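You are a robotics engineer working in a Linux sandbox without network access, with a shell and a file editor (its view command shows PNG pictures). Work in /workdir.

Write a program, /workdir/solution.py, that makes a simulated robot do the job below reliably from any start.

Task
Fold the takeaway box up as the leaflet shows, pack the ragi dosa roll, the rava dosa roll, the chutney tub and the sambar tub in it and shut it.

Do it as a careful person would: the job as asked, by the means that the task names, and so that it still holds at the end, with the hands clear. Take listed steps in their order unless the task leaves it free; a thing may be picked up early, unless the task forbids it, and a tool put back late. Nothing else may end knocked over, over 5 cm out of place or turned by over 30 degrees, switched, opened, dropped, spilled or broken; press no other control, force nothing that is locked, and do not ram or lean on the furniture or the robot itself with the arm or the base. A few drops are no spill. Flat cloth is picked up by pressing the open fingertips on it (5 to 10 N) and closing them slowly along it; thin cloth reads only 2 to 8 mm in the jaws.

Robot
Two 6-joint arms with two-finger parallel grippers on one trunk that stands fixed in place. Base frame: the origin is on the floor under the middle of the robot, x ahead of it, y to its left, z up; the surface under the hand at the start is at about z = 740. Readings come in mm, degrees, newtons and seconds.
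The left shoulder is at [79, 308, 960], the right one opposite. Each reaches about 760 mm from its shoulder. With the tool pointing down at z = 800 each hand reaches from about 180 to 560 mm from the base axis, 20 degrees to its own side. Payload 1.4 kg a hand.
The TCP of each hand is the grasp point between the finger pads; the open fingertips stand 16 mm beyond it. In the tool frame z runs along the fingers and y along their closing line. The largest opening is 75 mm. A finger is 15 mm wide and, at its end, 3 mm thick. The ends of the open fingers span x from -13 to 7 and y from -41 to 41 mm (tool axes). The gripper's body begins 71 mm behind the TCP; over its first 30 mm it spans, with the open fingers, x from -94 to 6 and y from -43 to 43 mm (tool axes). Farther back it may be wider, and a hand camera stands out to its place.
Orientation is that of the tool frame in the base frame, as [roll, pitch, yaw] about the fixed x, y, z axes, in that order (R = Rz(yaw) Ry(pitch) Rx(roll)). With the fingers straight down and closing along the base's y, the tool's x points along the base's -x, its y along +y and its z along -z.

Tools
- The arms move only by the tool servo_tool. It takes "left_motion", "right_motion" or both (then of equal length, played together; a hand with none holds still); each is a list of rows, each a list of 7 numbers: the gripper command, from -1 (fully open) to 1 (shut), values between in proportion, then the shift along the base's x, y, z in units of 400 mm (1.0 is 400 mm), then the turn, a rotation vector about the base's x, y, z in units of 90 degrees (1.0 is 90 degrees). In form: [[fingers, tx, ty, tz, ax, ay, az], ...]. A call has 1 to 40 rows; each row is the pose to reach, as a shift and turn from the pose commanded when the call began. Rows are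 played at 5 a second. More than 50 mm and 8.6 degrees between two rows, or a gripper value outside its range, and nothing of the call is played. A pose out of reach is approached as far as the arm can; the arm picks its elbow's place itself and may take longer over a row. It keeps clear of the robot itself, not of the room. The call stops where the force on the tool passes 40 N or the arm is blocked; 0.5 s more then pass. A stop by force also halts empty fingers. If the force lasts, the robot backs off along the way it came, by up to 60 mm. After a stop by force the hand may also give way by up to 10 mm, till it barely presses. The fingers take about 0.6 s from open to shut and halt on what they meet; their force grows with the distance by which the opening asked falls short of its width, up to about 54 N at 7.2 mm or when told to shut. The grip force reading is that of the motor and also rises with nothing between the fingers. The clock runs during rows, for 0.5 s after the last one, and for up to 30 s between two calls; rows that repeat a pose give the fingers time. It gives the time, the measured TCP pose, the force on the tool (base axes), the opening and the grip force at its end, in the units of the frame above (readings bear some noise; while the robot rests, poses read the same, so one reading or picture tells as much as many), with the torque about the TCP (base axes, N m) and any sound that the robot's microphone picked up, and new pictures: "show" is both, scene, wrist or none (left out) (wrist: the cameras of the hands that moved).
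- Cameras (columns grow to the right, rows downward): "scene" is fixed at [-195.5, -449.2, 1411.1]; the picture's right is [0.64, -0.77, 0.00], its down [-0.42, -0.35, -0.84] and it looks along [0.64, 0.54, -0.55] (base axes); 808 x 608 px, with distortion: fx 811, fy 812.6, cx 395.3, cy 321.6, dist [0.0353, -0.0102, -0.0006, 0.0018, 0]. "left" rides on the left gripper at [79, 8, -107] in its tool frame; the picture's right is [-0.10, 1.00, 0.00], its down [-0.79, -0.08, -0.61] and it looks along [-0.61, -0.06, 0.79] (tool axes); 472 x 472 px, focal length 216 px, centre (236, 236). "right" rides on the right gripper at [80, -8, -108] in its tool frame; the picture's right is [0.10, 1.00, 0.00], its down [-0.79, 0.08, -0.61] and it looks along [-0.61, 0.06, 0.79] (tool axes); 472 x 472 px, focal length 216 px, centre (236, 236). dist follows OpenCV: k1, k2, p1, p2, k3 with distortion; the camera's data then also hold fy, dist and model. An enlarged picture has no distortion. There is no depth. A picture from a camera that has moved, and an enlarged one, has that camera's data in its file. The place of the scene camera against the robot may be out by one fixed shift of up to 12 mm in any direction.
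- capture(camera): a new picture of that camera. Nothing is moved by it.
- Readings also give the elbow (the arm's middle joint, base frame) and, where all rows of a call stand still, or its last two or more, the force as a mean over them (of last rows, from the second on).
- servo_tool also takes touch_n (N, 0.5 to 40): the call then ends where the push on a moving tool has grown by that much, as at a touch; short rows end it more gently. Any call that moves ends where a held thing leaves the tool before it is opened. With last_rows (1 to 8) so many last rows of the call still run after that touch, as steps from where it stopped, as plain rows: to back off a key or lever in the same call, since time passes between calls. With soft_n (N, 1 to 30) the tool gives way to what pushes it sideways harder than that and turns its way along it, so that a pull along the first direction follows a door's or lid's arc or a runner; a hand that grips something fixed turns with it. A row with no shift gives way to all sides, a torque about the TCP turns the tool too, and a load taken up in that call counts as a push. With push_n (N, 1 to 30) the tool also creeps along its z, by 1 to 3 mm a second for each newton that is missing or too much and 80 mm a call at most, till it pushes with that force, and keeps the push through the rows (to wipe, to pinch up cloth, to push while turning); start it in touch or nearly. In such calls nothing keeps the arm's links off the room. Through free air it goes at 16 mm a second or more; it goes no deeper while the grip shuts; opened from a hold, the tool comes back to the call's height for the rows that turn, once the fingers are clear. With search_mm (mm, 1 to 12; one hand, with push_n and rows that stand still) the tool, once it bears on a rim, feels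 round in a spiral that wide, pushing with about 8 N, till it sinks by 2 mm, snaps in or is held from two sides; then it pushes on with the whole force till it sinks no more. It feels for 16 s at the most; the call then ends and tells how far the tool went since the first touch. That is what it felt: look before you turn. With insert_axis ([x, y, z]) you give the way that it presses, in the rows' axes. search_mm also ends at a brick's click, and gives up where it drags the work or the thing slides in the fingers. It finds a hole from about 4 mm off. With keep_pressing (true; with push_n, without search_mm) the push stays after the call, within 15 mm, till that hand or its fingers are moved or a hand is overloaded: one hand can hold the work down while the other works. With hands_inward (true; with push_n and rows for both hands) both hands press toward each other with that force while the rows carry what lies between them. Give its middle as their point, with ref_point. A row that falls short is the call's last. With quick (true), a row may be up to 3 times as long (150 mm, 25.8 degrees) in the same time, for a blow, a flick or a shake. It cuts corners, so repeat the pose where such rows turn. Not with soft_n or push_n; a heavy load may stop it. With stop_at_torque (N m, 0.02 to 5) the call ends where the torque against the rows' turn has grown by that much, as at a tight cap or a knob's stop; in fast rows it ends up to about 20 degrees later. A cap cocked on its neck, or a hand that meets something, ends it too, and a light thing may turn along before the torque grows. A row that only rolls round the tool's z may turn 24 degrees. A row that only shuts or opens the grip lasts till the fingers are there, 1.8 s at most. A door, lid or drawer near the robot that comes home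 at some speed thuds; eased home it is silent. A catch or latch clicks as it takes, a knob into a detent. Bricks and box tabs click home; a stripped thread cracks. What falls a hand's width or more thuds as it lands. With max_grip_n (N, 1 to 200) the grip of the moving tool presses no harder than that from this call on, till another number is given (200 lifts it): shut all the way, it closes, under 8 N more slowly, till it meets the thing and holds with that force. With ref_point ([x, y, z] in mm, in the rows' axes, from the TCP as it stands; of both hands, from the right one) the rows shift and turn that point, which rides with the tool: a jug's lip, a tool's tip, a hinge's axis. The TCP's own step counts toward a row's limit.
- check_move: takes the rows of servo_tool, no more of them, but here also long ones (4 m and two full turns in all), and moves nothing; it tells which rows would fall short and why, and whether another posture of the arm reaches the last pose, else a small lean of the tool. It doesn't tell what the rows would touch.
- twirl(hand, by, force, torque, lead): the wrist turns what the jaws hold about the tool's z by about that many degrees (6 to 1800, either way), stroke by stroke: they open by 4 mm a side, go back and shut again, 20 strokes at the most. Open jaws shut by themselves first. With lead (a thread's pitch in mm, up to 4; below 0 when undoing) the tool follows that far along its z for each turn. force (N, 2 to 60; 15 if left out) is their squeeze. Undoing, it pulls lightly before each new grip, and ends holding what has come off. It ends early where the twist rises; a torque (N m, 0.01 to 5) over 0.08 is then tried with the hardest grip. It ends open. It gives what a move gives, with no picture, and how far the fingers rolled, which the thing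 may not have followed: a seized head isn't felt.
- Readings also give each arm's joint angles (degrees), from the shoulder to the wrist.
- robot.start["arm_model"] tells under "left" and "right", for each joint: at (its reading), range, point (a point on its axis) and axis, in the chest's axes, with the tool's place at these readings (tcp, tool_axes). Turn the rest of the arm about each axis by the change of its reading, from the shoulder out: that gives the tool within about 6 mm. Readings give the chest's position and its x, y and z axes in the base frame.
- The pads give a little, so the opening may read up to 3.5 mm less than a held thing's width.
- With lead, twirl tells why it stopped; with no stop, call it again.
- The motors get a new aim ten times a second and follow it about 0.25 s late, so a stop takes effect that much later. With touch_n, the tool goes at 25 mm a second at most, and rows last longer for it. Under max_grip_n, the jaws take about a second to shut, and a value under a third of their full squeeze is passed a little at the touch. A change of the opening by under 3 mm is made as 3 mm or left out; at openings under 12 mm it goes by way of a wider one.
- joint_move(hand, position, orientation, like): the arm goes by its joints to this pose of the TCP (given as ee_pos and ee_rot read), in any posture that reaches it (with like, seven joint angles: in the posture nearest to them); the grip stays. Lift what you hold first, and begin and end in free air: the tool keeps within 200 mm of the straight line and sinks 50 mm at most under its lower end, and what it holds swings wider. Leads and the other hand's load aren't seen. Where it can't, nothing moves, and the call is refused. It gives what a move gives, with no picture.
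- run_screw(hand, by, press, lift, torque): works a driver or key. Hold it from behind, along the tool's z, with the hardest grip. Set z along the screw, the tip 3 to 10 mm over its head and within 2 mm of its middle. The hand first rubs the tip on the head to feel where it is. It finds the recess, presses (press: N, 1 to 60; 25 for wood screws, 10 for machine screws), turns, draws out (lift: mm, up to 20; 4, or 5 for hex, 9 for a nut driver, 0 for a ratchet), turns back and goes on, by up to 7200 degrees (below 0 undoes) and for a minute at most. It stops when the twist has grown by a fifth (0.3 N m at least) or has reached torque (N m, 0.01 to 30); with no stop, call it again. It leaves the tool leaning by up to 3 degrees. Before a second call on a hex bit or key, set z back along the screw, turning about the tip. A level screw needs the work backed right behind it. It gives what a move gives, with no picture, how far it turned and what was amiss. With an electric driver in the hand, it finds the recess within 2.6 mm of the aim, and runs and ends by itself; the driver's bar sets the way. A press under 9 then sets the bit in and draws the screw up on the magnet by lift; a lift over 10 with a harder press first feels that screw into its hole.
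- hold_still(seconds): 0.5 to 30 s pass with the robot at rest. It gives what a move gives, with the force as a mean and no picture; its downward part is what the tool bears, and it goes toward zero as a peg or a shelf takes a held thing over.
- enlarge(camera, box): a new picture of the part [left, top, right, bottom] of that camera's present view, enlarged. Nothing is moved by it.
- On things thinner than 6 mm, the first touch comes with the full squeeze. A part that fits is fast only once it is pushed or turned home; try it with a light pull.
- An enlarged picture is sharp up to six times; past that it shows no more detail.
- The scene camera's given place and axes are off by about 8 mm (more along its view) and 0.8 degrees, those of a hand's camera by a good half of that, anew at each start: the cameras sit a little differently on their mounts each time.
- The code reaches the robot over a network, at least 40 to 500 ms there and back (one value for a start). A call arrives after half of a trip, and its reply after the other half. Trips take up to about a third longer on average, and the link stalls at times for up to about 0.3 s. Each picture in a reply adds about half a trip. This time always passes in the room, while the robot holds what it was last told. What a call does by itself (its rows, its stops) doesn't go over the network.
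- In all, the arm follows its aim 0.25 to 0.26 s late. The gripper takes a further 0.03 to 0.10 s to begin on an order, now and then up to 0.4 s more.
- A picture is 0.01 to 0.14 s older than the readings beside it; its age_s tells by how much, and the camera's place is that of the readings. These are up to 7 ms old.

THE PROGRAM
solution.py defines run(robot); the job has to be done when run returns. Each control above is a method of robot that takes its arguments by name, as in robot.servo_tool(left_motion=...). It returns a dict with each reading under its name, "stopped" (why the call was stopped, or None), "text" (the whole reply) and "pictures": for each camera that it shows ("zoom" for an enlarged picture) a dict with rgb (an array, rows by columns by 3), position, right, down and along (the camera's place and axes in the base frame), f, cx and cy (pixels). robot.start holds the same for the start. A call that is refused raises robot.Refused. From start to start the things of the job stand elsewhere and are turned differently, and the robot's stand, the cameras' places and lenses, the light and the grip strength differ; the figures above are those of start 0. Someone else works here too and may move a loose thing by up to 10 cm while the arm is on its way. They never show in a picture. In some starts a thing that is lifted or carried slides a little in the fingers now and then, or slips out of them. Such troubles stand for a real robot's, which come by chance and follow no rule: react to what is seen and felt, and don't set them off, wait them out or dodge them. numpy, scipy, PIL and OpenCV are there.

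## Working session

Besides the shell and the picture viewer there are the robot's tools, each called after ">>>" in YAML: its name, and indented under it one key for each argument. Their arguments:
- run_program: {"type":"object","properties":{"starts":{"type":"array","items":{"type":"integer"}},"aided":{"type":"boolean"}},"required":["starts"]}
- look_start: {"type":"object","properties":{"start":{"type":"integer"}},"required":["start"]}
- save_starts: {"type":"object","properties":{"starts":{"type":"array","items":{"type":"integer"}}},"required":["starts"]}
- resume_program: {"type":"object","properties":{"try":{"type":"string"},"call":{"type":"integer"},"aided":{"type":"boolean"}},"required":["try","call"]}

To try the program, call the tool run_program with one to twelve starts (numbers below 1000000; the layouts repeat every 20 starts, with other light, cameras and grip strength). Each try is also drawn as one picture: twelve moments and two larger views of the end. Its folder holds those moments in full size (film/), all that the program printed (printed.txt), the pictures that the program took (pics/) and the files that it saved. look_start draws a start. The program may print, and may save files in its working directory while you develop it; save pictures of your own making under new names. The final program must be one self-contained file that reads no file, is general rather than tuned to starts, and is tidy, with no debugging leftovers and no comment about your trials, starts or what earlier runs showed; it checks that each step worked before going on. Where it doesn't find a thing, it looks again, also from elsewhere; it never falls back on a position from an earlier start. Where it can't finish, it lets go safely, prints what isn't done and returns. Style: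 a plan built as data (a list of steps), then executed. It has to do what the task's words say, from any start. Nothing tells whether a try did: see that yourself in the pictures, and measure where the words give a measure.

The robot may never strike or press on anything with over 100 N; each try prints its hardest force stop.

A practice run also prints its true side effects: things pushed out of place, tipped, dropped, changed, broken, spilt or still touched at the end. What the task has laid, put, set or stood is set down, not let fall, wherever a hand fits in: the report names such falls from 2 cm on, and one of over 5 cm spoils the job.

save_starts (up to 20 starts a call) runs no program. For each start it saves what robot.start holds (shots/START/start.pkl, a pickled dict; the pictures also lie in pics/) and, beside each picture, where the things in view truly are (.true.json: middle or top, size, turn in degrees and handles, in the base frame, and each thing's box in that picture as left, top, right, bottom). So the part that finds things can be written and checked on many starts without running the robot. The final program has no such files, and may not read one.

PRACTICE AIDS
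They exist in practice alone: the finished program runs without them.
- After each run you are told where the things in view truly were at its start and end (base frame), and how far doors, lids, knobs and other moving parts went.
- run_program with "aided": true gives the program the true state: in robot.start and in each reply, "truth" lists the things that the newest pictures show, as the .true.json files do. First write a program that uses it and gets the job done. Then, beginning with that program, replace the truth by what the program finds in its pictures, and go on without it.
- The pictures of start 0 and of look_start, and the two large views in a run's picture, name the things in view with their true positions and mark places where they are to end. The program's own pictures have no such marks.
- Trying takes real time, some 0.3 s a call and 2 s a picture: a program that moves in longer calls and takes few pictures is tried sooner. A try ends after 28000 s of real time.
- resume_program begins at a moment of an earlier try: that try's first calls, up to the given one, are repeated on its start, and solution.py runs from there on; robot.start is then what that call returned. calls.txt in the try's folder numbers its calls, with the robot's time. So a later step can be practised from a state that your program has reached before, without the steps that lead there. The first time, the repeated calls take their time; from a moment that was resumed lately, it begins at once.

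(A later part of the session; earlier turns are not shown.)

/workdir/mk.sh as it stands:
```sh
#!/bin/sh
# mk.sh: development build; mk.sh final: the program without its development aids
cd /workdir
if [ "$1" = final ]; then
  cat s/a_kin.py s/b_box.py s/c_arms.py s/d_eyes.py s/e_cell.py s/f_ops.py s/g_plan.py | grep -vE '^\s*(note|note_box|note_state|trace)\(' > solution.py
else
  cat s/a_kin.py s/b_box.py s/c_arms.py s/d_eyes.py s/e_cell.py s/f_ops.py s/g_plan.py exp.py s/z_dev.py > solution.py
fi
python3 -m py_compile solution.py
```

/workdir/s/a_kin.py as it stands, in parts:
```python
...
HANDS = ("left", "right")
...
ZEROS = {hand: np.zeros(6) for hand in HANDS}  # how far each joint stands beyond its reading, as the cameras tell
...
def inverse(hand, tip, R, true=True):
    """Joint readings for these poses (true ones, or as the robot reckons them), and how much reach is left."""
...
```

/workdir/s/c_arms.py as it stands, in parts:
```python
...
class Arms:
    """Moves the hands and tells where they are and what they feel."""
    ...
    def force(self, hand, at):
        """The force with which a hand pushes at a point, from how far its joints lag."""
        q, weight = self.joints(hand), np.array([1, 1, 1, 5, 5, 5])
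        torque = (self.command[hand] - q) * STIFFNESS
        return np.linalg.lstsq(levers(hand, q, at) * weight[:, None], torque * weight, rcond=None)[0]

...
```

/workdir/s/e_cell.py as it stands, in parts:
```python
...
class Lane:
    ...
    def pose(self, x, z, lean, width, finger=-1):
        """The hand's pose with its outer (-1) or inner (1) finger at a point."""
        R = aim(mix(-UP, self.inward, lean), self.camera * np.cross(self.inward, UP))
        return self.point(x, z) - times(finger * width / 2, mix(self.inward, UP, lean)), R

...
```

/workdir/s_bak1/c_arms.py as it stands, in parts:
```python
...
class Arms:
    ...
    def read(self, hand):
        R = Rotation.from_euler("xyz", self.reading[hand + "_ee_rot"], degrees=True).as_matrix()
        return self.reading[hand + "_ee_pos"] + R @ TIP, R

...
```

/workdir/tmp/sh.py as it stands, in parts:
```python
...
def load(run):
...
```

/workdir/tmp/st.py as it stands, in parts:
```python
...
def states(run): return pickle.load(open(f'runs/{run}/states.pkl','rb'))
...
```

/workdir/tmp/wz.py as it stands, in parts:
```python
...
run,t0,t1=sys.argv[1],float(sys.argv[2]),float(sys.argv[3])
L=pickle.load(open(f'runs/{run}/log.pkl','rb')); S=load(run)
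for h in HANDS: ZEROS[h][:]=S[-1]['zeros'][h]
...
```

```bash
cd /workdir && cat s/a_kin.py; cat tmp/st.py tmp/lg.py
```

```text
"""Fold a takeaway box, pack two dosa rolls and two tubs in it, and shut it.

Lengths are in mm, angles in degrees (joint angles in radians), forces in N.
A hand's pose is the point between its fingertips and the tool's axes.
"""
import collections
import contextlib
import itertools
import re

import cv2
import numpy as np
from scipy.spatial import cKDTree
from scipy.spatial.transform import Rotation

# ---------------------------------------------------------------- geometry

UP = np.array([0.0, 0.0, 1.0])


def cos(degrees):
    return np.cos(np.radians(degrees))


def sin(degrees):
    return np.sin(np.radians(degrees))


def wrap(degrees):
    return (degrees + 180) % 360 - 180


def dot(a, b):
    return np.sum(a * b, axis=-1)


def norm(v):
    return np.linalg.norm(v, axis=-1)


def unit(v):
    return np.asarray(v, float) / norm(v)[..., None]


def times(k, v):
    return np.asarray(k)[..., None] * v


def mix(a, b, degrees):
    """The direction that lies so many degrees from a toward b."""
    return times(cos(degrees), a) + times(sin(degrees), b)


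def heading(degrees):
    return mix(np.array([1.0, 0, 0]), np.array([0, 1.0, 0]), degrees)


def turn(axis, degrees):
    return Rotation.from_rotvec(times(np.radians(degrees), unit(axis))).as_matrix()


def aim(z, x):
    """Tool axes with the fingers along z and the camera toward x."""
    z, x = np.broadcast_arrays(unit(z), x)
    x = unit(x - times(dot(x, z), z))
    return np.stack([x, np.cross(z, x), z], axis=-1)


# -------------------------------------------------------------------- arms

HANDS = ("left", "right")
OTHER = {"left": "right", "right": "left"}
SHOULDER = {"left": np.array([60.0, 300, 960]), "right": np.array([60.0, -300, 960])}
OFFSET, UPPER_ARM, FOREARM, WRIST, CRANK = 20.0, 264.0, 252.2, 73.9, np.radians(13.8)
HAND = np.array([44.0, 0, 182.4])
TIP = np.array([0, 0, 16.0])
OPEN = 75.0
LIMITS = np.radians([[-110, 110], [-88, 118], [-90, 170], [-88, 88], [-88, 88], [-118, 118]])
STIFFNESS = np.array([280.0, 300, 280, 17, 15, 10])
FLEX = np.array([0.25, 0.25, 0.25, 0.1, 0.1, 0.1])  # share of a joint's lag by which its link bends unseen
ZEROS = {hand: np.zeros(6) for hand in HANDS}  # how far each joint stands beyond its reading, as the cameras tell
TRUNK = np.array([[(30, 0, 864), (140, 420, 28)], [(30, 0, 790), (128, 150, 60)]])  # chest and stand: middle, half size
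BARRED = {hand: [] for hand in HANDS}  # postures that the robot has declined to take in the present step

# Balls that cover a hand: x, y, distance behind the tips, radius, and the
# radius that the robot's own collision check keeps free.
FINGER_BALLS = np.array([(0, 2, 6, 6, 8), (-3, 3, 18, 9, 10), (-9, 3, 33, 12, 15), (-22, 6, 60, 17, 24),
                         (3, 2, 36, 9, 9), (6, 3, 56, 12, 12), (-8, 8, 72, 15, 15), (-55, 12, 80, 19, 20)], float)
BODY_BALLS = np.array([(-20, 20, 104, 25, 28), (-20, -20, 104, 25, 28), (-68, 20, 104, 26, 28),
                       (-68, -20, 104, 26, 28), (-44, 0, 145, 34, 34), (-44, 0, 185, 40, 42),
                       (80, 0, 123, 25, 26), (45, 0, 143, 12, 12), (15, 0, 160, 12, 12)], float)
JAW_SIDE = np.r_[np.tile([1, -1], len(FINGER_BALLS)), np.zeros(len(BODY_BALLS))]
HAND_BALLS = np.vstack([ball * [1, side, 1, 1, 1] for ball in FINGER_BALLS for side in (1, -1)] + [BODY_BALLS])
# Balls that cover the forearm: how far from the elbow, how far above the line to the wrist, and the same two radii.
FOREARM_BALLS = np.array([(252, 0, 54, 54), (180, 10, 40, 50), (110, 20, 40, 60), (30, 30, 50, 72), (0, 0, 50, 50)], float)
ARM_RADII = np.vstack([(40, 40), FOREARM_BALLS[:, 2:], [(36, 36)] * 3])  # wrist motor, forearm, upper arm
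BEHIND = np.r_[HAND_BALLS[:, 2], [200] * len(ARM_RADII)]
RADII, GUARD_RADII = np.vstack([HAND_BALLS[:, 3:], ARM_RADII]).T


def inverse(hand, tip, R, true=True):
    """Joint readings for these poses (true ones, or as the robot reckons them), and how much reach is left."""
    d = tip - R @ HAND - SHOULDER[hand]
    azimuth = np.arctan2(d[..., 1], d[..., 0])
    out = heading(np.degrees(azimuth))
    side = np.cross(UP, out)
    z, x = R[..., 2], R[..., 0]
    link = unit(z - times(dot(z, side), side))
    d = d - WRIST * link - OFFSET * out
    span = norm(d)
    rise = np.arctan2(d[..., 2], dot(d, out)) + np.arccos(
        np.clip((UPPER_ARM ** 2 + span ** 2 - FOREARM ** 2) / (2 * UPPER_ARM * span), -1, 1))
    fore = np.arctan2(d[..., 2] - UPPER_ARM * np.sin(rise), dot(d, out) - UPPER_ARM * np.cos(rise))
    pitch = (fore - np.arctan2(link[..., 2], dot(link, out)) - CRANK + np.pi) % (2 * np.pi) - np.pi
    x0 = np.cross(side, link)
    q = [azimuth, np.pi / 2 - rise, rise - fore + CRANK, pitch, np.arcsin(np.clip(dot(z, side), -1, 1)),
         np.arctan2(dot(np.cross(x0, x), z), dot(x0, x))]
    return np.stack(q, axis=-1) - true * ZEROS[hand], UPPER_ARM + FOREARM - span


def forward(hand, q, true=True):
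    """Tip, tool axes, and a point on each joint's axis with that axis."""
    q = np.moveaxis(np.degrees(q + true * ZEROS[hand]), -1, 0)
    out = heading(q[0])
    side = np.cross(UP, out)
    fore = 90 - q[1] - q[2] + np.degrees(CRANK)
    link = mix(out, UP, 90 - q[1] - q[2] - q[3])
    shoulder = SHOULDER[hand] + OFFSET * out
    elbow = shoulder + UPPER_ARM * mix(out, UP, 90 - q[1])
    pitch = elbow + FOREARM * mix(out, UP, fore)
    wrist = pitch + WRIST * link
    z, x0 = mix(link, side, q[4]), np.cross(side, link)
    R = aim(z, mix(x0, np.cross(z, x0), q[5]))
    points = np.stack(np.broadcast_arrays(SHOULDER[hand], shoulder, elbow, pitch, wrist, wrist), axis=-2)
    axes = np.stack(np.broadcast_arrays(UP, side, side, side, -x0, z), axis=-2)
    return wrist + R @ HAND, R, points, axes


def levers(hand, q, at):
    """Joint torques (N m) for each newton along x, y and z at a point."""
    _, _, points, axes = forward(hand, q)
    return np.cross(axes, np.asarray(at)[..., None, :] - points) / 1000


def pushing(hand, tip, R, force, at=None):
    """The pose to command so that the soft arm, held at this pose, pushes with this force."""
    q, _ = inverse(hand, tip, R)
    torque = dot(levers(hand, q, tip if at is None else at), np.asarray(force, float)[..., None, :])
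    return forward(hand, q + torque / STIFFNESS * (1 + FLEX))[:2]


def overhang(R, way=-UP):
    """How far the foremost corner of the shut fingers lies beyond their tip, downward or in some other direction."""
    x, y = R[..., 0] @ way, R[..., 1] @ way
    return np.maximum(7 * x, -13 * x) + 3 * np.abs(y)


def body(hand, tip, R, width):
    """Centres of the balls that cover the arm, and its margin to joint ends, reach, trunk and its own shoulder."""
    q, reach = inverse(hand, tip, R)
    _, _, points, axes = forward(hand, q)
    local = HAND_BALLS[:, :3] * [1, 1, -1] + times(times(np.asarray(width) / 2, JAW_SIDE), np.array([0, 1, 0]))
    on_hand = np.asarray(tip)[..., None, :] + local @ np.swapaxes(R, -1, -2)
    shoulder, elbow, pitch = (points[..., joint, :] for joint in (1, 2, 3))
    along = unit(pitch - elbow)
    on_arm = [points[..., 4, :] + 66 * axes[..., 4, :],
              *(elbow + far * along + high * np.cross(along, axes[..., 2, :]) for far, high in FOREARM_BALLS[:, :2]),
              *(shoulder + (elbow - shoulder) * k for k in (0.85, 0.68, 0.5))]
    balls = np.concatenate([on_hand, np.stack(on_arm, axis=-2)], axis=-2)
    margins = [reach, 2 * np.degrees(np.minimum(q - LIMITS[:, 0], LIMITS[:, 1] - q)).min(axis=-1),
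               (norm(on_hand - shoulder[..., None, :]) - HAND_BALLS[:, 4]).min(axis=-1) - 50]
    margins += [(norm(np.maximum(np.abs(balls - middle) - half, 0)) - GUARD_RADII).min(axis=-1) - 15 for middle, half in TRUNK]
    margins += [np.degrees(norm(q - barred)) - 8 for barred in BARRED[hand]]
    return balls, np.minimum.reduce(margins)


def arm_gap(balls, others):
    """Room between one arm in each of its poses and the other in the worst of its poses."""
    flat, gaps = balls.reshape(-1, 3), np.inf
    for other in others.reshape(-1, len(RADII), 3):
        squares = dot(flat, flat) + dot(other, other)[:, None] - 2 * other @ flat.T
        gaps = np.minimum(gaps, (np.sqrt(np.abs(squares)) - GUARD_RADII[:, None]).min(axis=0))
    return (gaps.reshape(balls.shape[:-1]) - GUARD_RADII).min(axis=-1) - 12


def clearance(balls, tree, skip_fingertips=False):
    """Room between an arm and a cloud of points."""
    room = np.full(balls.shape[:-2], 45.0)
    for part in (RADII < 20) & (BEHIND > 25 * skip_fingertips), (RADII >= 20) & (RADII < 30), RADII >= 30:
        distances = tree.query(balls[..., part, :], distance_upper_bound=RADII[part].max() + 45)[0]
        room = np.minimum(room, (distances - RADII[part]).min(axis=-1))
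    return room
"""cell from a saved state: cell_at(run, call)"""
import sys,pickle,os,time,glob
os.chdir('/workdir')
src=open('/workdir/solution.py').read(); G={}; exec(src,G); globals().update({k:v for k,v in G.items() if not k.startswith('__')})
class NoRobot:
    def __init__(s):
        s.start=pickle.load(open(glob.glob('shots/*/start.pkl')[0],'rb'))
def states(run): return pickle.load(open(f'runs/{run}/states.pkl','rb'))
def cell_at(run,call):
    cell=Cell(NoRobot()); restore(cell,[s for n,_,s in states(run) if n==call][0]); return cell
def plot(cell,name='tmp/m.png'):
    im=np.full((700,1400,3),255,np.uint8)
    for pts,col in ((cell.fixtures,(0,0,255)),(cell.box.points(),(0,128,0)),*((t.points,(255,0,0)) for t in cell.things.values())):
        for x,y,z in pts: cv2.circle(im,(int(700-y),int(800-x)),1,col,-1)
    cv2.imwrite(name,im)
import sys,pickle,glob
exec(open('/workdir/tmp/core.py').read()); exec(open('/workdir/s/c_arms.py').read())
d=glob.glob(f'/workdir/runs/{int(sys.argv[1]):03d}_*')[0]; L=pickle.load(open(d+'/log.pkl','rb'))
a,b=float(sys.argv[2]),float(sys.argv[3]); names=sys.argv[4:]
A=Arms.__new__(Arms); A.sent={}
for rows,r in L:
    A.reading=r
    for h in rows: A.sent[h]=rows[h][-1][:2]
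    if not a<=r['t']<=b: continue
    o=f"{r['t']:.0f}"
    for h in rows:
        p,R=A.pose(h); o+=f" {h[0]}{p.round().astype(int)} f{A.force(h,p).round().astype(int)} r{np.round(r[h+'_wrist_force']).astype(int)} w{r[h+'_width']:.0f}"
    T={t['name'].replace('takeaway box ',''):t for t in r.get('truth',[])}
    if 'takeaway box' in T: t=T['takeaway box']; o+=f" B{t['centre'][0]:.0f},{t['centre'][1]:.0f},{t['yaw']:.0f},{t['tilt']}"
    for n,t in T.items():
        ab=''.join(w[0] for w in n.split())
        if ab in names and 'now' in t: o+=f" {ab}{t['now']:.0f}"
    print(o,(r['stopped'] or '')[:50],r.get('heard',''))
```

```bash
cd /workdir && ./mk.sh && cat > tmp/lg2.py <<'E'
import sys
exec(open('/workdir/tmp/st.py').read())
run=sys.argv[1]; L=pickle.load(open(f'runs/{run}/log.pkl','rb'))
a,b=float(sys.argv[2]),float(sys.argv[3]); names=sys.argv[4:]
S=states(run)
for h in HANDS: ZEROS[h][:]=S[-1][2]['zeros'][h]
A=Arms.__new__(Arms); A.bias={h:np.zeros(3) for h in HANDS}; A.command={}
for rows,r in L:
    A.reading=r
    for h in rows: A.command[h]=inverse(h,*rows[h][-1][:2])[0]
    if not a<=r['t']<=b: continue
    o=f"{r['t']:.0f}"
    for h in rows:
        p,R=A.pose(h); o+=f" {h[0]}[{len(rows[h])}] cmd{rows[h][-1][0].round().astype(int)} at{p.round().astype(int)} f{A.force(h,p).round().astype(int)} w{r[h+'_width']:.0f}"
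    T={t['name'].replace('takeaway box ',''):t for t in r.get('truth',[])}
    if 'takeaway box' in T: t=T['takeaway box']; o+=f" B{t['centre'][0]:.0f},{t['centre'][1]:.0f},{t['yaw']:.0f},{t['tilt']}"
    for n,t in T.items():
        ab=''.join(w[0] for w in n.split())
        if ab in names and 'now' in t: o+=f" {ab}{t['now']:.0f}"
    print(o,(r['stopped'] or '')[:50],r.get('heard','') or '')
E
python3 tmp/lg2.py 083_start69 1338 1362 l bw; python3 tmp/lg2.py 083_start68 1680 1705 l bw;  python3 tmp/lg2.py 083_start71 1604 1645 l bw; python3 tmp/lg2.py 083_start79 1672 1700 l bw
```

```text
1340 r[11] cmd[ 290 -400  900] at[ 291 -399  899] f[0 0 2] w75 B363,-7,-83,0  
1345 r[14] cmd[483  14 836] at[476  13 836] f[0 0 0] w0 B363,-7,-83,0 bw90 l65  
1348 r[9] cmd[465   8 754] at[464   8 753] f[1 0 1] w0 B363,-7,-83,0 bw90 l65  
1350 r[7] cmd[465  -2 728] at[465   5 742] f[ 0  1 -6] w0 B363,-7,-83,0 bw90 l43  
1351 r[2] cmd[465 -12 716] at[465   5 742] f[  0   0 -12] w0 B363,-8,-83,0 bw90 l43  
1355 l[15] cmd[291 -27 892] at[289 -23 890] f[0 0 2] w52 B336,-95,-55,0 bw90 l47  
1356 l[4] cmd[289 -23 890] at[286 -21 887] f[0 0 2] w52 B336,-95,-55,0 bw90 l47  
1358 l[6] cmd[287   3 960] at[286   3 958] f[0 1 3] w52 B336,-95,-55,0 bw90 l47  
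1360 r[6] cmd[465   5 743] at[466   6 744] f[0 0 0] w0 B336,-95,-55,0 bw90 l47  
1682 r[15] cmd[ 290 -400  900] at[ 291 -398  903] f[-1 -1 -7] w75 B377,-9,-90,0  
1690 l[14] cmd[505 -32 836] at[505 -33 837] f[ 0 -1  0] w0 B377,-9,-90,0 bw90 l66  
1692 l[8] cmd[488 -32 754] at[491 -33 756] f[ 0 -1 -1] w0 B376,-9,-90,0 bw90 l54  
1694 l[8] cmd[483 -20 727] at[494 -30 745] f[-1 -2 -8] w0 B373,-9,-90,0 bw90 l54  
1696 l[3] cmd[484  -9 713] at[493 -30 746] f[  0  -2 -14] w0 B373,-9,-90,0 bw90 l54  
1700 r[19] cmd[303 -17 890] at[301 -22 889] f[0 1 1] w52 B363,25,-104,0 bw90 l55  
1702 r[4] cmd[301 -22 889] at[300 -24 887] f[0 0 1] w52 B363,25,-104,0 bw90 l55  
1704 r[5] cmd[293 -31 963] at[293 -32 960] f[-1  0  3] w52 B363,25,-104,0 bw90 l55  
1605 r[15] cmd[ 290 -400  900] at[ 288 -401  896] f[1 1 8] w75 B382,2,-91,0  
1611 l[14] cmd[502 -34 836] at[500 -34 835] f[0 1 1] w0 B382,2,-91,0 bw90 l57  
1614 l[9] cmd[486 -34 754] at[486 -32 757] f[ 0 -2 -3] w0 B372,2,-91,0 bw88 l44  
1616 l[8] cmd[481 -22 727] at[489 -31 745] f[ 0 -3 -9] w0 B372,2,-91,0 bw90 l49  
1618 l[3] cmd[480 -10 715] at[490 -30 744] f[  0  -1 -13] w0 B372,2,-91,0 bw90 l50  
1622 r[18] cmd[323 -13 917] at[322 -15 919] f[ 0  0 -2] w52 B372,2,-91,0 bw90 l50  
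1624 r[10] cmd[279  -8 855] at[343 -10 937] f[ 12  12 -76] w52 B372,2,-91,0 bw90 l50  
1626 r[4] cmd[321 -14 917] at[320 -13 919] f[ 0  0 -3] w52 B372,2,-91,0 bw90 l50  
1627 r[5] cmd[284 -51 970] at[286 -51 970] f[0 0 1] w52 B372,2,-91,0 bw90 l50  
1629 l[6] cmd[490 -30 742] at[489 -30 746] f[ 0 -1 -2] w0 B372,2,-91,0 bw90 l50  
1631 l[5] cmd[490   5 809] at[489   7 809] f[ 0 -1 -1] w0 B372,2,-91,0 bw88 l50  
1635 l[13] cmd[290 400 900] at[289 399 901] f[ 0  0 -1] w0 B372,2,-91,0  
1639 r[18] cmd[ 290 -400  900] at[ 287 -400  901] f[ 0  0 -2] w52 B372,2,-91,0  
1642 l[10] cmd[376  88 974] at[377  90 977] f[ 0 -3 -4] w75 B372,2,-91,0 l29  
1673 r[15] cmd[ 290 -400  900] at[ 292 -404  901] f[ 0  1 -2] w75 B395,-6,-95,0  
1678 r[16] cmd[503 -36 838] at[501 -37 838] f[0 1 0] w0 B395,-6,-95,0 bw90 l65  
1681 r[9] cmd[493 -32 756] at[497 -30 758] f[-1 -1  0] w0 B390,-2,-97,0 bw90 l64  
1684 r[8] cmd[487 -42 727] at[497 -29 758] f[  1   4 -13] w0 B390,-1,-97,0 bw90 l64  
1685 r[1] cmd[486 -49 723] at[497 -32 756] f[  0   2 -12] w0 B390,-1,-97,0 bw90 l63  
1690 l[19] cmd[317 -41 894] at[319 -39 893] f[-1  0  1] w52 B390,-1,-97,0 bw90 l62  
1692 l[4] cmd[319 -39 893] at[320 -37 892] f[-1  0  1] w52 B389,-1,-97,0 bw90 l62  
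1693 l[5] cmd[319  14 946] at[321  15 945] f[-1  0  2] w52 B389,-1,-97,0 bw90 l62  
1695 r[6] cmd[496 -32 754] at[497 -31 756] f[ 0  0 -1] w0 B389,-1,-97,0 bw90 l61  
1697 r[5] cmd[496 -57 825] at[495 -55 825] f[ 0 -2  1] w0 B389,-1,-97,0 bw90 l61  
```

```bash
cd /workdir && cat tmp/sh.py | head -30; python3 tmp/sh.py 083_start79 756 790 0.8
```

```text
"""load the shots of a run: views(run, a, b)"""
import sys,pickle,os,time
os.chdir('/workdir')
src=open('/workdir/solution.py').read(); G={}; exec(src,G); globals().update({k:v for k,v in G.items() if not k.startswith('__')})
def load(run):
    import glob
    f=glob.glob(f'runs/{run}*/shots.pkl' if '_' not in run else f'runs/{run}/shots.pkl')[0]; S=pickle.load(open(f,'rb'))
    files=sorted(glob.glob(f[:-9]+'pics/*_left.png')+glob.glob(f[:-9]+'pics/*_right.png'),key=lambda p:int(os.path.basename(p).split('_')[0]))[-len(S):]
    class Lazy(dict):
        def __missing__(d,k): return cv2.imread(d['file'])[...,::-1]
    for s,p in zip(S,files):
        if 'rgb' not in s['args'][0]: s['args']=(Lazy(s['args'][0],file=p),*s['args'][1:])
    return S
def view(S,s):
    last=next(x for x in S if x['lens'] and len(x['lens'])==2 and x['n']>=s['n']) if any(x['lens'] and x['n']>=s['n'] for x in S) else S[-1]
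    z=s['zeros'] if np.any(s['zeros']['left']) else next(x for x in S if np.any(x['zeros']['left']))['zeros']
    for h in HANDS: ZEROS[h][:]=z[h]
    return View(*s['args'],*last['lens'][s['args'][1]])
def views(S,a,b):
    return [view(S,s) for s in S if a<=s['n']<=b]
def draw(s,v,box=None,scale=1.5):
    im=np.ascontiguousarray(s['args'][0]['rgb'][...,::-1]); im=cv2.resize(im,None,fx=scale,fy=scale)
    if box is not None:
        _,_,px,_,ol=v.edges(*box.frames())
        for p,o in zip(px,ol): cv2.circle(im,(p*scale).astype(int).tolist(),1,(0,255,0) if o else (255,128,0),-1)
    cv2.putText(im,str(s['n'])+s['args'][1][0],(4,16),0,0.55,(255,255,255),2)
    return im
def sheet(ims,cols,name='tmp/m.png'):
    while len(ims)%cols: ims.append(ims[0]*0)
    cv2.imwrite(name,np.vstack([np.hstack(ims[i:i+cols]) for i in range(0,len(ims),cols)]))
```

```bash
cd /workdir && sed -n 1,250p s/d_eyes.py
```

```text
# ------------------------------------------------------------------ seeing

TABLE = 740.0
CAMERA = np.array([79.5, 0, -123.5])  # from the fingertips, in the tool's axes
FINGERTIPS = np.array([[5.5, -39, -2.5], [5.5, 39, -2.5]])  # where that camera sees the open fingers end
HAND_ERROR = np.array([0.7, 0.7, 0.7, 3, 3, 3])  # turn and shift that the joints' zeros leave unexplained
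CARD_COLOUR = np.array([0.145, 0.255, np.log(180)])
ZERO_ERROR = np.radians([0.7, 0.8, 1, 2.5, 2.5, 4])
COLOURS = {"table": (0.6, 0.1, 0.25, 0.22), "green": (-0.5, 0.8, 0.35, 0.5), "orange": (0.56, 0.95, 0.22, 0.58),
           "golden": (0.31, 0.62, 0.17, 0.22), "brown": (0.235, 0.235, 0.065, 0.09), "steel": (0.05, 0.11, 0.09, 0.1)}


def ramp(value, low, high):
    return np.clip((value - low) / (high - low), 0, 1)


def edge_table():
    """Points along the panels' edges, and the half planes that bound each panel."""
    points, fences = [], np.zeros((len(NAMES), 6, 3))
    for index, (parent, crease, away, outline) in enumerate(PANELS.values()):
        outline = np.array(outline, float)
        for k, (a, b) in enumerate(zip(outline, np.roll(outline, -1, axis=0))):
            out = unit((b - a)[::-1] * [1, -1])
            out *= np.sign(out @ (a - outline.mean(axis=0)))
            fences[index, k] = *out, out @ a
            if parent is None or abs((a - crease) @ away) + abs((b - crease) @ away) > 1:
                count = int(norm(b - a) / 8)
                points += [(index, *(a + (b - a) * (i + 0.5) / count), *unit(b - a)) for i in range(count)]
    points = np.array(points)
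    return points[:, 0].astype(int), points[:, 1:3], points[:, 3:], fences


EDGE_PANEL, EDGE_POINT, EDGE_WAY, FENCES = edge_table()
CORNERS = np.array([(outline + outline[-1:] * 2)[:6] for _, _, _, outline in PANELS.values()])
HANGS_ON = np.eye(len(NAMES), dtype=bool)
for child, parent in enumerate(PARENTS):
    HANGS_ON[child] |= HANGS_ON[parent]


def sample(image, pixels):
    pixels = np.asarray(pixels, np.float32) - 0.5
    return cv2.remap(image, pixels.reshape(len(pixels), -1, 2), None, cv2.INTER_LINEAR).reshape(pixels.shape[:-1])


def colours(picture):
    """For each pixel, as logarithms: red over green, green over blue, and brightness."""
    rgb = picture["rgb"].astype(np.float32)
    if picture.get("dist") is not None:
        lens = np.array([[picture["f"], 0, picture["cx"]], [0, picture.get("fy", picture["f"]), picture["cy"]], [0, 0, 1]])
        rgb = cv2.undistort(rgb, lens, np.array(picture["dist"], float))
    light = np.log(cv2.GaussianBlur(rgb, (0, 0), 0.8) + 4)
    return np.dstack([light[..., :2] - light[..., 1:], light.max(axis=-1)])


def tint_of(pictures):
    """A camera's colour cast: first guessed from the grey gripper, then told by the card."""
    pixels = np.array([colours(picture) for picture in pictures])
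    card = np.median(pixels[:, 330:460, 190:290], axis=(0, 1, 2)) + CARD_COLOUR
    pixels = pixels[:, :240:2, ::2]
    for _ in range(4):
        near = pixels[(norm((pixels - card)[..., :2]) < 0.08) & (pixels[..., 2] > np.log(100))]
        card = np.median(near, axis=0) if len(near) > 500 else np.r_[card[:2], CARD_COLOUR[2]]
    return card - CARD_COLOUR


class View:
    """A picture from a hand's camera, sorted by colour, with the place from which it was taken."""

    def __init__(self, picture, hand, q, other_arm, tint, mount):
        self.f, self.centre = picture["f"], np.array([picture["cx"], picture["cy"]], float)
        tip, R = forward(hand, q, true=False)[:2]
        self.hand, self.q, self.mount, self.error = hand, q, mount, np.zeros(6)
        self.offset, self.facing = (picture["position"] - tip) @ R, [picture[k] for k in ("right", "down", "along")] @ R
        self.shift(0)

        red, yellow, bright = np.moveaxis(colours(picture) - tint, -1, 0).astype(np.float32, order="C")
        shade = ramp(bright, np.log(150), np.log(100))
        self.red, self.yellow = red, yellow
        self.card = ramp(yellow - 0.09 * shade, 0.15, 0.22) * ramp(red - 0.3 * yellow, 0.42, 0.2) * ramp(red, -0.08, 0.06)
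        boxed = cv2.morphologyEx(self.card + self.like("green") + self.like("orange"), cv2.MORPH_CLOSE, np.ones((27, 27)))
        self.verdict = self.card - (1 - self.card) * np.maximum(boxed < 0.5, self.like("table"))
        self.slopes = [cv2.Sobel(bright, -1, dx, 1 - dx) / 8 for dx in (1, 0)]

        self.dark = (np.hypot(red, yellow - 0.03) < 0.19) & (bright < np.log(105))
        self.hidden = cv2.morphologyEx(self.dark.astype(np.uint8), cv2.MORPH_OPEN, np.ones((3, 3)))
        self.hide(other_arm, RADII + 6)

    def hide(self, centres, radii):
        """Leave out what these balls cover."""
        for pixel, depth, radius in zip(*self.project(centres), np.resize(radii, len(centres))):
            if depth > radius:
                cv2.circle(self.hidden, pixel.astype(int).tolist(), int(radius * self.f / depth), 1, -1)
        self.clear = 1 - cv2.dilate(self.hidden, np.ones((7, 7))).astype(np.float32)
        self.votes = cv2.resize(self.verdict * (1 - self.hidden), None, fx=0.25, fy=0.25, interpolation=cv2.INTER_AREA)

    def shift(self, change):
        """Correct the hand's pose: a turn about its fingertips (degrees) and a shift."""
        self.error = self.error + change
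        tip, R, self.joint_points, self.joint_axes = forward(self.hand, self.q)
        self.tip, self.R = tip + self.error[3:], Rotation.from_rotvec(self.error[:3], degrees=True).as_matrix() @ R
        self.eye, self.axes = self.tip + self.R @ (self.offset + self.mount), self.facing @ self.R.T

    def like(self, colour):
        red, yellow, red_spread, yellow_spread = COLOURS[colour]
        return ramp(np.hypot((self.red - red) / red_spread, (self.yellow - yellow) / yellow_spread), 1.3, 0.7)

    def project(self, points):
        seen = (points - self.eye) @ self.axes.T
        return self.centre + self.f * seen[..., :2] / np.maximum(seen[..., 2:], 1), seen[..., 2]

    def rays(self, pixels):
        return (pixels - self.centre) / self.f @ self.axes[:2] + self.axes[2]

    def mount_error(self):
        """How far the camera sits from its given place, told by where the open fingertips show."""
        lines, sums = [], []
        for fingertip in self.tip + FINGERTIPS @ self.R.T:
            left, top = self.project(fingertip)[0].astype(int) - 26
            rows, columns = np.nonzero(self.hidden[top:top + 52, left:left + 52])
            if not len(rows) or rows.min() < 2:
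                return np.full(3, np.nan)
            top += rows.min() - 2
            rows, columns = np.nonzero(self.dark[top:top + 20, left:left + 52])
            end = [left + columns[rows <= rows.min() + 1].mean() + 0.5, top + rows.min()]
            ray = unit(self.rays(np.array(end)))
            lines.append(np.eye(3) - np.outer(ray, ray))
            sums.append(lines[-1] @ (fingertip - self.eye))
        return self.mount + np.linalg.solve(sum(lines), sum(sums)) @ self.R

    def cast(self, shifts, axes, pixels):
        """Which panel each pixel shows (-1 for none), and at what depth."""
        eye = np.einsum("pk,pkj->pj", self.eye - shifts, axes)[:, None]
        rays = self.rays(pixels) @ axes
        depth = -eye[..., 2] / (rays[..., 2] + 1e-9)
        flat = eye[..., :2] + times(depth, rays[..., :2])
        inside = (flat @ np.swapaxes(FENCES[..., :2], 1, 2) <= FENCES[:, None, :, 2] + 1).all(axis=-1)
        depth = np.where(inside & (depth > 0), depth, 1e6)
        return np.where(depth.min(axis=0) < 1e6, depth.argmin(axis=0), -1), depth.min(axis=0)

    def edges(self, shifts, axes):
        """The box's edges that should show: panel, point, pixel, direction across, and whether it is an outline."""
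        points = shifts[EDGE_PANEL] + np.einsum("nij,nj->ni", axes[EDGE_PANEL, :, :2], EDGE_POINT)
        pixels, depth = self.project(points)
        keep = (depth > 30) & (np.abs(pixels - self.centre) < self.centre - 4).all(axis=1)
        keep &= sample(self.clear, pixels) > 0.5
        panel, points, pixels, depth = EDGE_PANEL[keep], points[keep], pixels[keep], depth[keep]
        ways = np.einsum("nij,nj->ni", axes[panel, :, :2], EDGE_WAY[keep])
        across = unit((self.project(points + ways)[0] - pixels + 1e-9)[:, ::-1] * [1, -1])
        shown, reach = self.cast(shifts, axes, np.concatenate([pixels, pixels + 3 * across, pixels - 3 * across]))
        _, ahead, behind = shown.reshape(3, -1)
        outline = (ahead < 0) != (behind < 0)
        tilt = np.abs(dot(axes[ahead, :, 2], axes[behind, :, 2]))
        step = np.maximum(*(np.abs(dot(points - shifts[beside], axes[beside, :, 2])) for beside in (ahead, behind)))
        keep = (reach[:len(depth)] > depth - 4) & (outline | (tilt < cos(30)) | (step > 5))
        across *= np.where(behind < 0, -1, 1)[:, None]
        faces = axes[panel, :, 2] * CARD / 2
        points = points + times(outline * np.sign(dot(self.project(points + faces)[0] - pixels, across)), faces)
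        return panel[keep], points[keep], self.project(points[keep])[0], across[keep], outline[keep]

    def contrast(self, pixels, across, outline, reach):
        """How much each edge shows at each whole offset within reach."""
        if not len(pixels):
            return np.zeros((0, 2 * reach + 1))
        line = pixels[:, None] + np.arange(-reach - 3, reach + 4)[:, None] * across[:, None]
        slope = np.abs(sum(sample(image, line) * across[:, k:k + 1] for k, image in enumerate(self.slopes)))
        crease = np.tanh(cv2.filter2D(slope, -1, np.array([[1, 2, 3, 2, 1]]) / 9) / 0.05)
        card = sample(self.card, line)
        rim = cv2.filter2D(card, -1, np.array([[1, 2, 3, 0, -3, -2, -1]]) / 6)
        inner = crease * cv2.filter2D(card, -1, np.ones((1, 7)) / 7)
        return (np.where(outline[:, None], rim, inner) * sample(self.clear, line))[:, 3:-3]

    def support(self, shifts, axes):
        """How well each of the box's edges shows just where it should, and which of them are outlines."""
        _, _, pixels, across, outline = self.edges(shifts, axes)
        return (self.contrast(pixels, across, outline, 2) * [0.8, 1, 1, 1, 0.8]).max(axis=1), outline

    def cover(self, shifts, axes):
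        """The votes within the box's silhouette: 1 for card, -1 for something else, 0 where the robot is."""
        mask = np.zeros(self.votes.shape, np.uint8)
        pixels, depth = self.project(shifts[:, None] + CORNERS @ np.swapaxes(axes[..., :2], 1, 2))
        for outline in (pixels.clip(-8000, 8000) * 4 - 8).astype(np.int32)[depth.min(axis=1) > 5]:
            cv2.fillConvexPoly(mask, outline, 1, shift=4)
        return self.votes[mask > 0]


def refine(box, views, reaches, slack, drift=40.0, learn=False):
    """Move the box, its creases and the cameras till the model's edges lie on those in the pictures.

    slack: how far each crease may be off; drift: how far the box may be; learn: find the joints' zeros too.
    """
    start = np.r_[box.origin[:2], box.yaw, [box.angles[name] for name in NAMES]]
    spreads = np.r_[drift, drift, drift / 2.5, [slack.get(name, 0.7) for name in NAMES],
                    np.tile(ZERO_ERROR, 2), np.tile(HAND_ERROR, len(views))]
    now, zeros = start.copy(), len(start)
    for reach in reaches:
        shifts, axes = box.frames()
        hinges, lines = shifts + np.einsum("pij,pj->pi", axes, CREASES), np.einsum("pij,pj->pi", axes, CREASE_LINES)
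        lines[0] = 0
        normal = np.diag(spreads ** -2)
        pull = -np.concatenate([now - start, *ZEROS.values()] + [view.error for view in views]) / spreads ** 2
        for k, view in enumerate(views):
            panel, points, pixels, across, outline = view.edges(shifts, axes)
            contrast = view.contrast(pixels, across, outline, reach)
            offsets = np.arange(-reach, reach + 1)
            peak = np.argmax(contrast * (1 - 0.5 * np.abs(offsets) / reach), axis=1)
            near = np.maximum(contrast - 0.5 * contrast.max(axis=1, initial=0)[:, None], 0)
            near *= np.abs(offsets - offsets[peak, None]) <= 2
            miss = near @ offsets / (near.sum(axis=1) + 1e-6)
            weight = ramp(contrast[np.arange(len(peak)), peak], 0.25, 0.7) * np.where(outline, 1, 0.4 * (reach < 9))
            weight /= (1 + (3 * miss / reach) ** 2) * (2 + reach / 3) ** 2
            sideways = across @ view.axes[:2] - times(dot(across, pixels - view.centre) / view.f, view.axes[2])
            gain = times(view.f / view.project(points)[1], sideways)

            def swing(pivots, directions):
                return dot(np.cross(points[:, None] - pivots, gain[:, None]), directions)

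            J = np.zeros((len(panel), len(spreads)))
            J[:, :3] = np.c_[gain[:, :2], np.radians(swing(box.origin, UP))]
            J[:, 3:zeros] = np.radians(swing(hinges, lines)) * HANGS_ON[panel]
            J[:, zeros + 6 * HANDS.index(view.hand):][:, :6] = -swing(view.joint_points, view.joint_axes) * learn
            J[:, zeros + 12 + 6 * k:][:, :6] = -np.c_[np.radians(swing(view.tip, np.eye(3))), gain]
            normal += J.T @ times(weight, J)
            pull += J.T @ (weight * miss)
        change = np.linalg.solve(normal, pull)
        now += change[:zeros]
        parts = change[zeros:].reshape(-1, 6)
        for hand, part in zip(HANDS, parts):
            ZEROS[hand] += part * learn
        for view, part in zip(views, parts[2:]):
            view.shift(part)
        box = Box(*now[:3], box.origin[2], dict(zip(NAMES, now[3:])))
    return box


def calibrate(box, views):
    """Fit the box and the joints' zeros, afresh, to pictures from many postures."""
    for zeros in ZEROS.values():
        zeros[:] = 0
    for view in views:
        view.shift(-view.error)
    return refine(box, views, (24, 16, 16, 12, 12, 8, 8, 5, 4, 3, 3), {}, learn=True)


def overlap(box, views):
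    return sum(view.cover(*box.frames()).sum() for view in views)


def likeness(box, views):
```

```bash
cd /workdir && sed -n 250,300p s/d_eyes.py; tail -12 tmp/sh.py; ls -la tmp/m.png
```

```text
def likeness(box, views):
    return overlap(box, views) + sum(3 * np.sum(view.support(*box.frames())[0] - 0.35) for view in views)


def fits(box, view):
    """How well a picture bears the box out, from 0 to 1; a picture that shows none of it says nothing against it."""
    votes, (support, outline) = view.cover(*box.frames()), view.support(*box.frames())
    return min((votes.sum() + 40) / (np.abs(votes).sum() + 40), (support[outline].sum() + 8) / (outline.sum() + 8))


def slide(box, views):
    """Shift and turn the box, in ever smaller steps, till it covers the most card."""
    for step in np.repeat((48, 24, 12, 6), 3):
        moves = np.array(list(itertools.product((0, -step, step), repeat=3))) * [1, 1, 0.25]
        box = max((box.moved(*box.place + move) for move in moves), key=lambda box: overlap(box, views))
    return box


FRONT_CREASES = {"front wall": range(0, 91, 10), "wall top": (0, 30, 55, 75, 90), "inner wall": (0, 30, 50, 70, 90)}
BACK_CREASES = {"back wall": range(0, 91, 6), "lid": range(-10, 96, 5)}
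LID_CREASES = [{"back wall": range(30, 93, 5), "lid": range(20, 97, 4)}] + [
    {name: range(10, 111, 5)} for name in ("left lid wing", "right lid wing", "lid flap")]
ALL_CREASES = [BACK_CREASES, FRONT_CREASES] + [
    {name: range(-80, 161, 5)} for name in NAMES[1:] if name not in {**BACK_CREASES, **FRONT_CREASES}]


def scan(box, views, loose):
    """Try the loose creases at all their angles. loose: groups of {crease: angles} that are tried together."""
    for group in loose:
        options = [box] + [box.folded(dict(zip(group, angles))) for angles in itertools.product(*group.values())]
        options[1:] = sorted(options[1:], key=lambda box: -overlap(box, views))[:60]
        box = options[np.argmax([likeness(option, views) + 6 * (option is box) for option in options])]
    return box


def find_again(guesses, views, loose):
    """The box as the pictures show it, from guesses of its place and its creases, the likeliest first."""
    slack = {**dict.fromkeys(NAMES, 2.0), **{name: 10.0 for group in loose for name in group}}
    found = []
    for guess, sliding in [(guesses[0], False)] + [(guess, True) for guess in guesses]:
        for view in views:
            view.shift(-view.error)
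        box = scan(slide(guess, views) if sliding else guess, views, loose)
        box = scan(refine(slide(box, views) if sliding else box, views, (14, 10, 7, 5), slack), views, loose)
        box = refine(box, views, (8, 5, 4, 3), slack)
        found.append((likeness(box, views), box))
        if all(fits(box, view) > 0.8 for view in views):
            break
    return refine(max(found, key=lambda pair: pair[0])[1], views, (4, 3, 3), slack)


def tbox(s):
    k=s['known']; b=k['takeaway box']
    return Box(*b['centre'][:2],b['yaw'],740,{n:k[n]['now'] for n in NAMES if n in k and 'now' in k[n]})
if __name__=='__main__':
    S=load(sys.argv[1]); a,b=int(sys.argv[2]),int(sys.argv[3]); ims=[]
    sel=[s for s in S if a<=s['n']<=b]
    for i,s in enumerate(sel):
        v=view(S,s); fit=next((x['fit'] for x in S if x['n']>=s['n'] and 'fit' in x),None)
        box=fit and Box(*fit[0],740,fit[1])
        if box: refine(box,[v],(5,4,3),{},drift=0.1)
        ims.append(draw(s,v,box,float(sys.argv[4]) if len(sys.argv)>4 else 1))
    sheet(ims,min(len(ims),4 if len(ims)>4 else 2 if len(ims)==4 else 3))
-rw-r--r-- 1 agent agent 1478906 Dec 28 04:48 tmp/m.png
```

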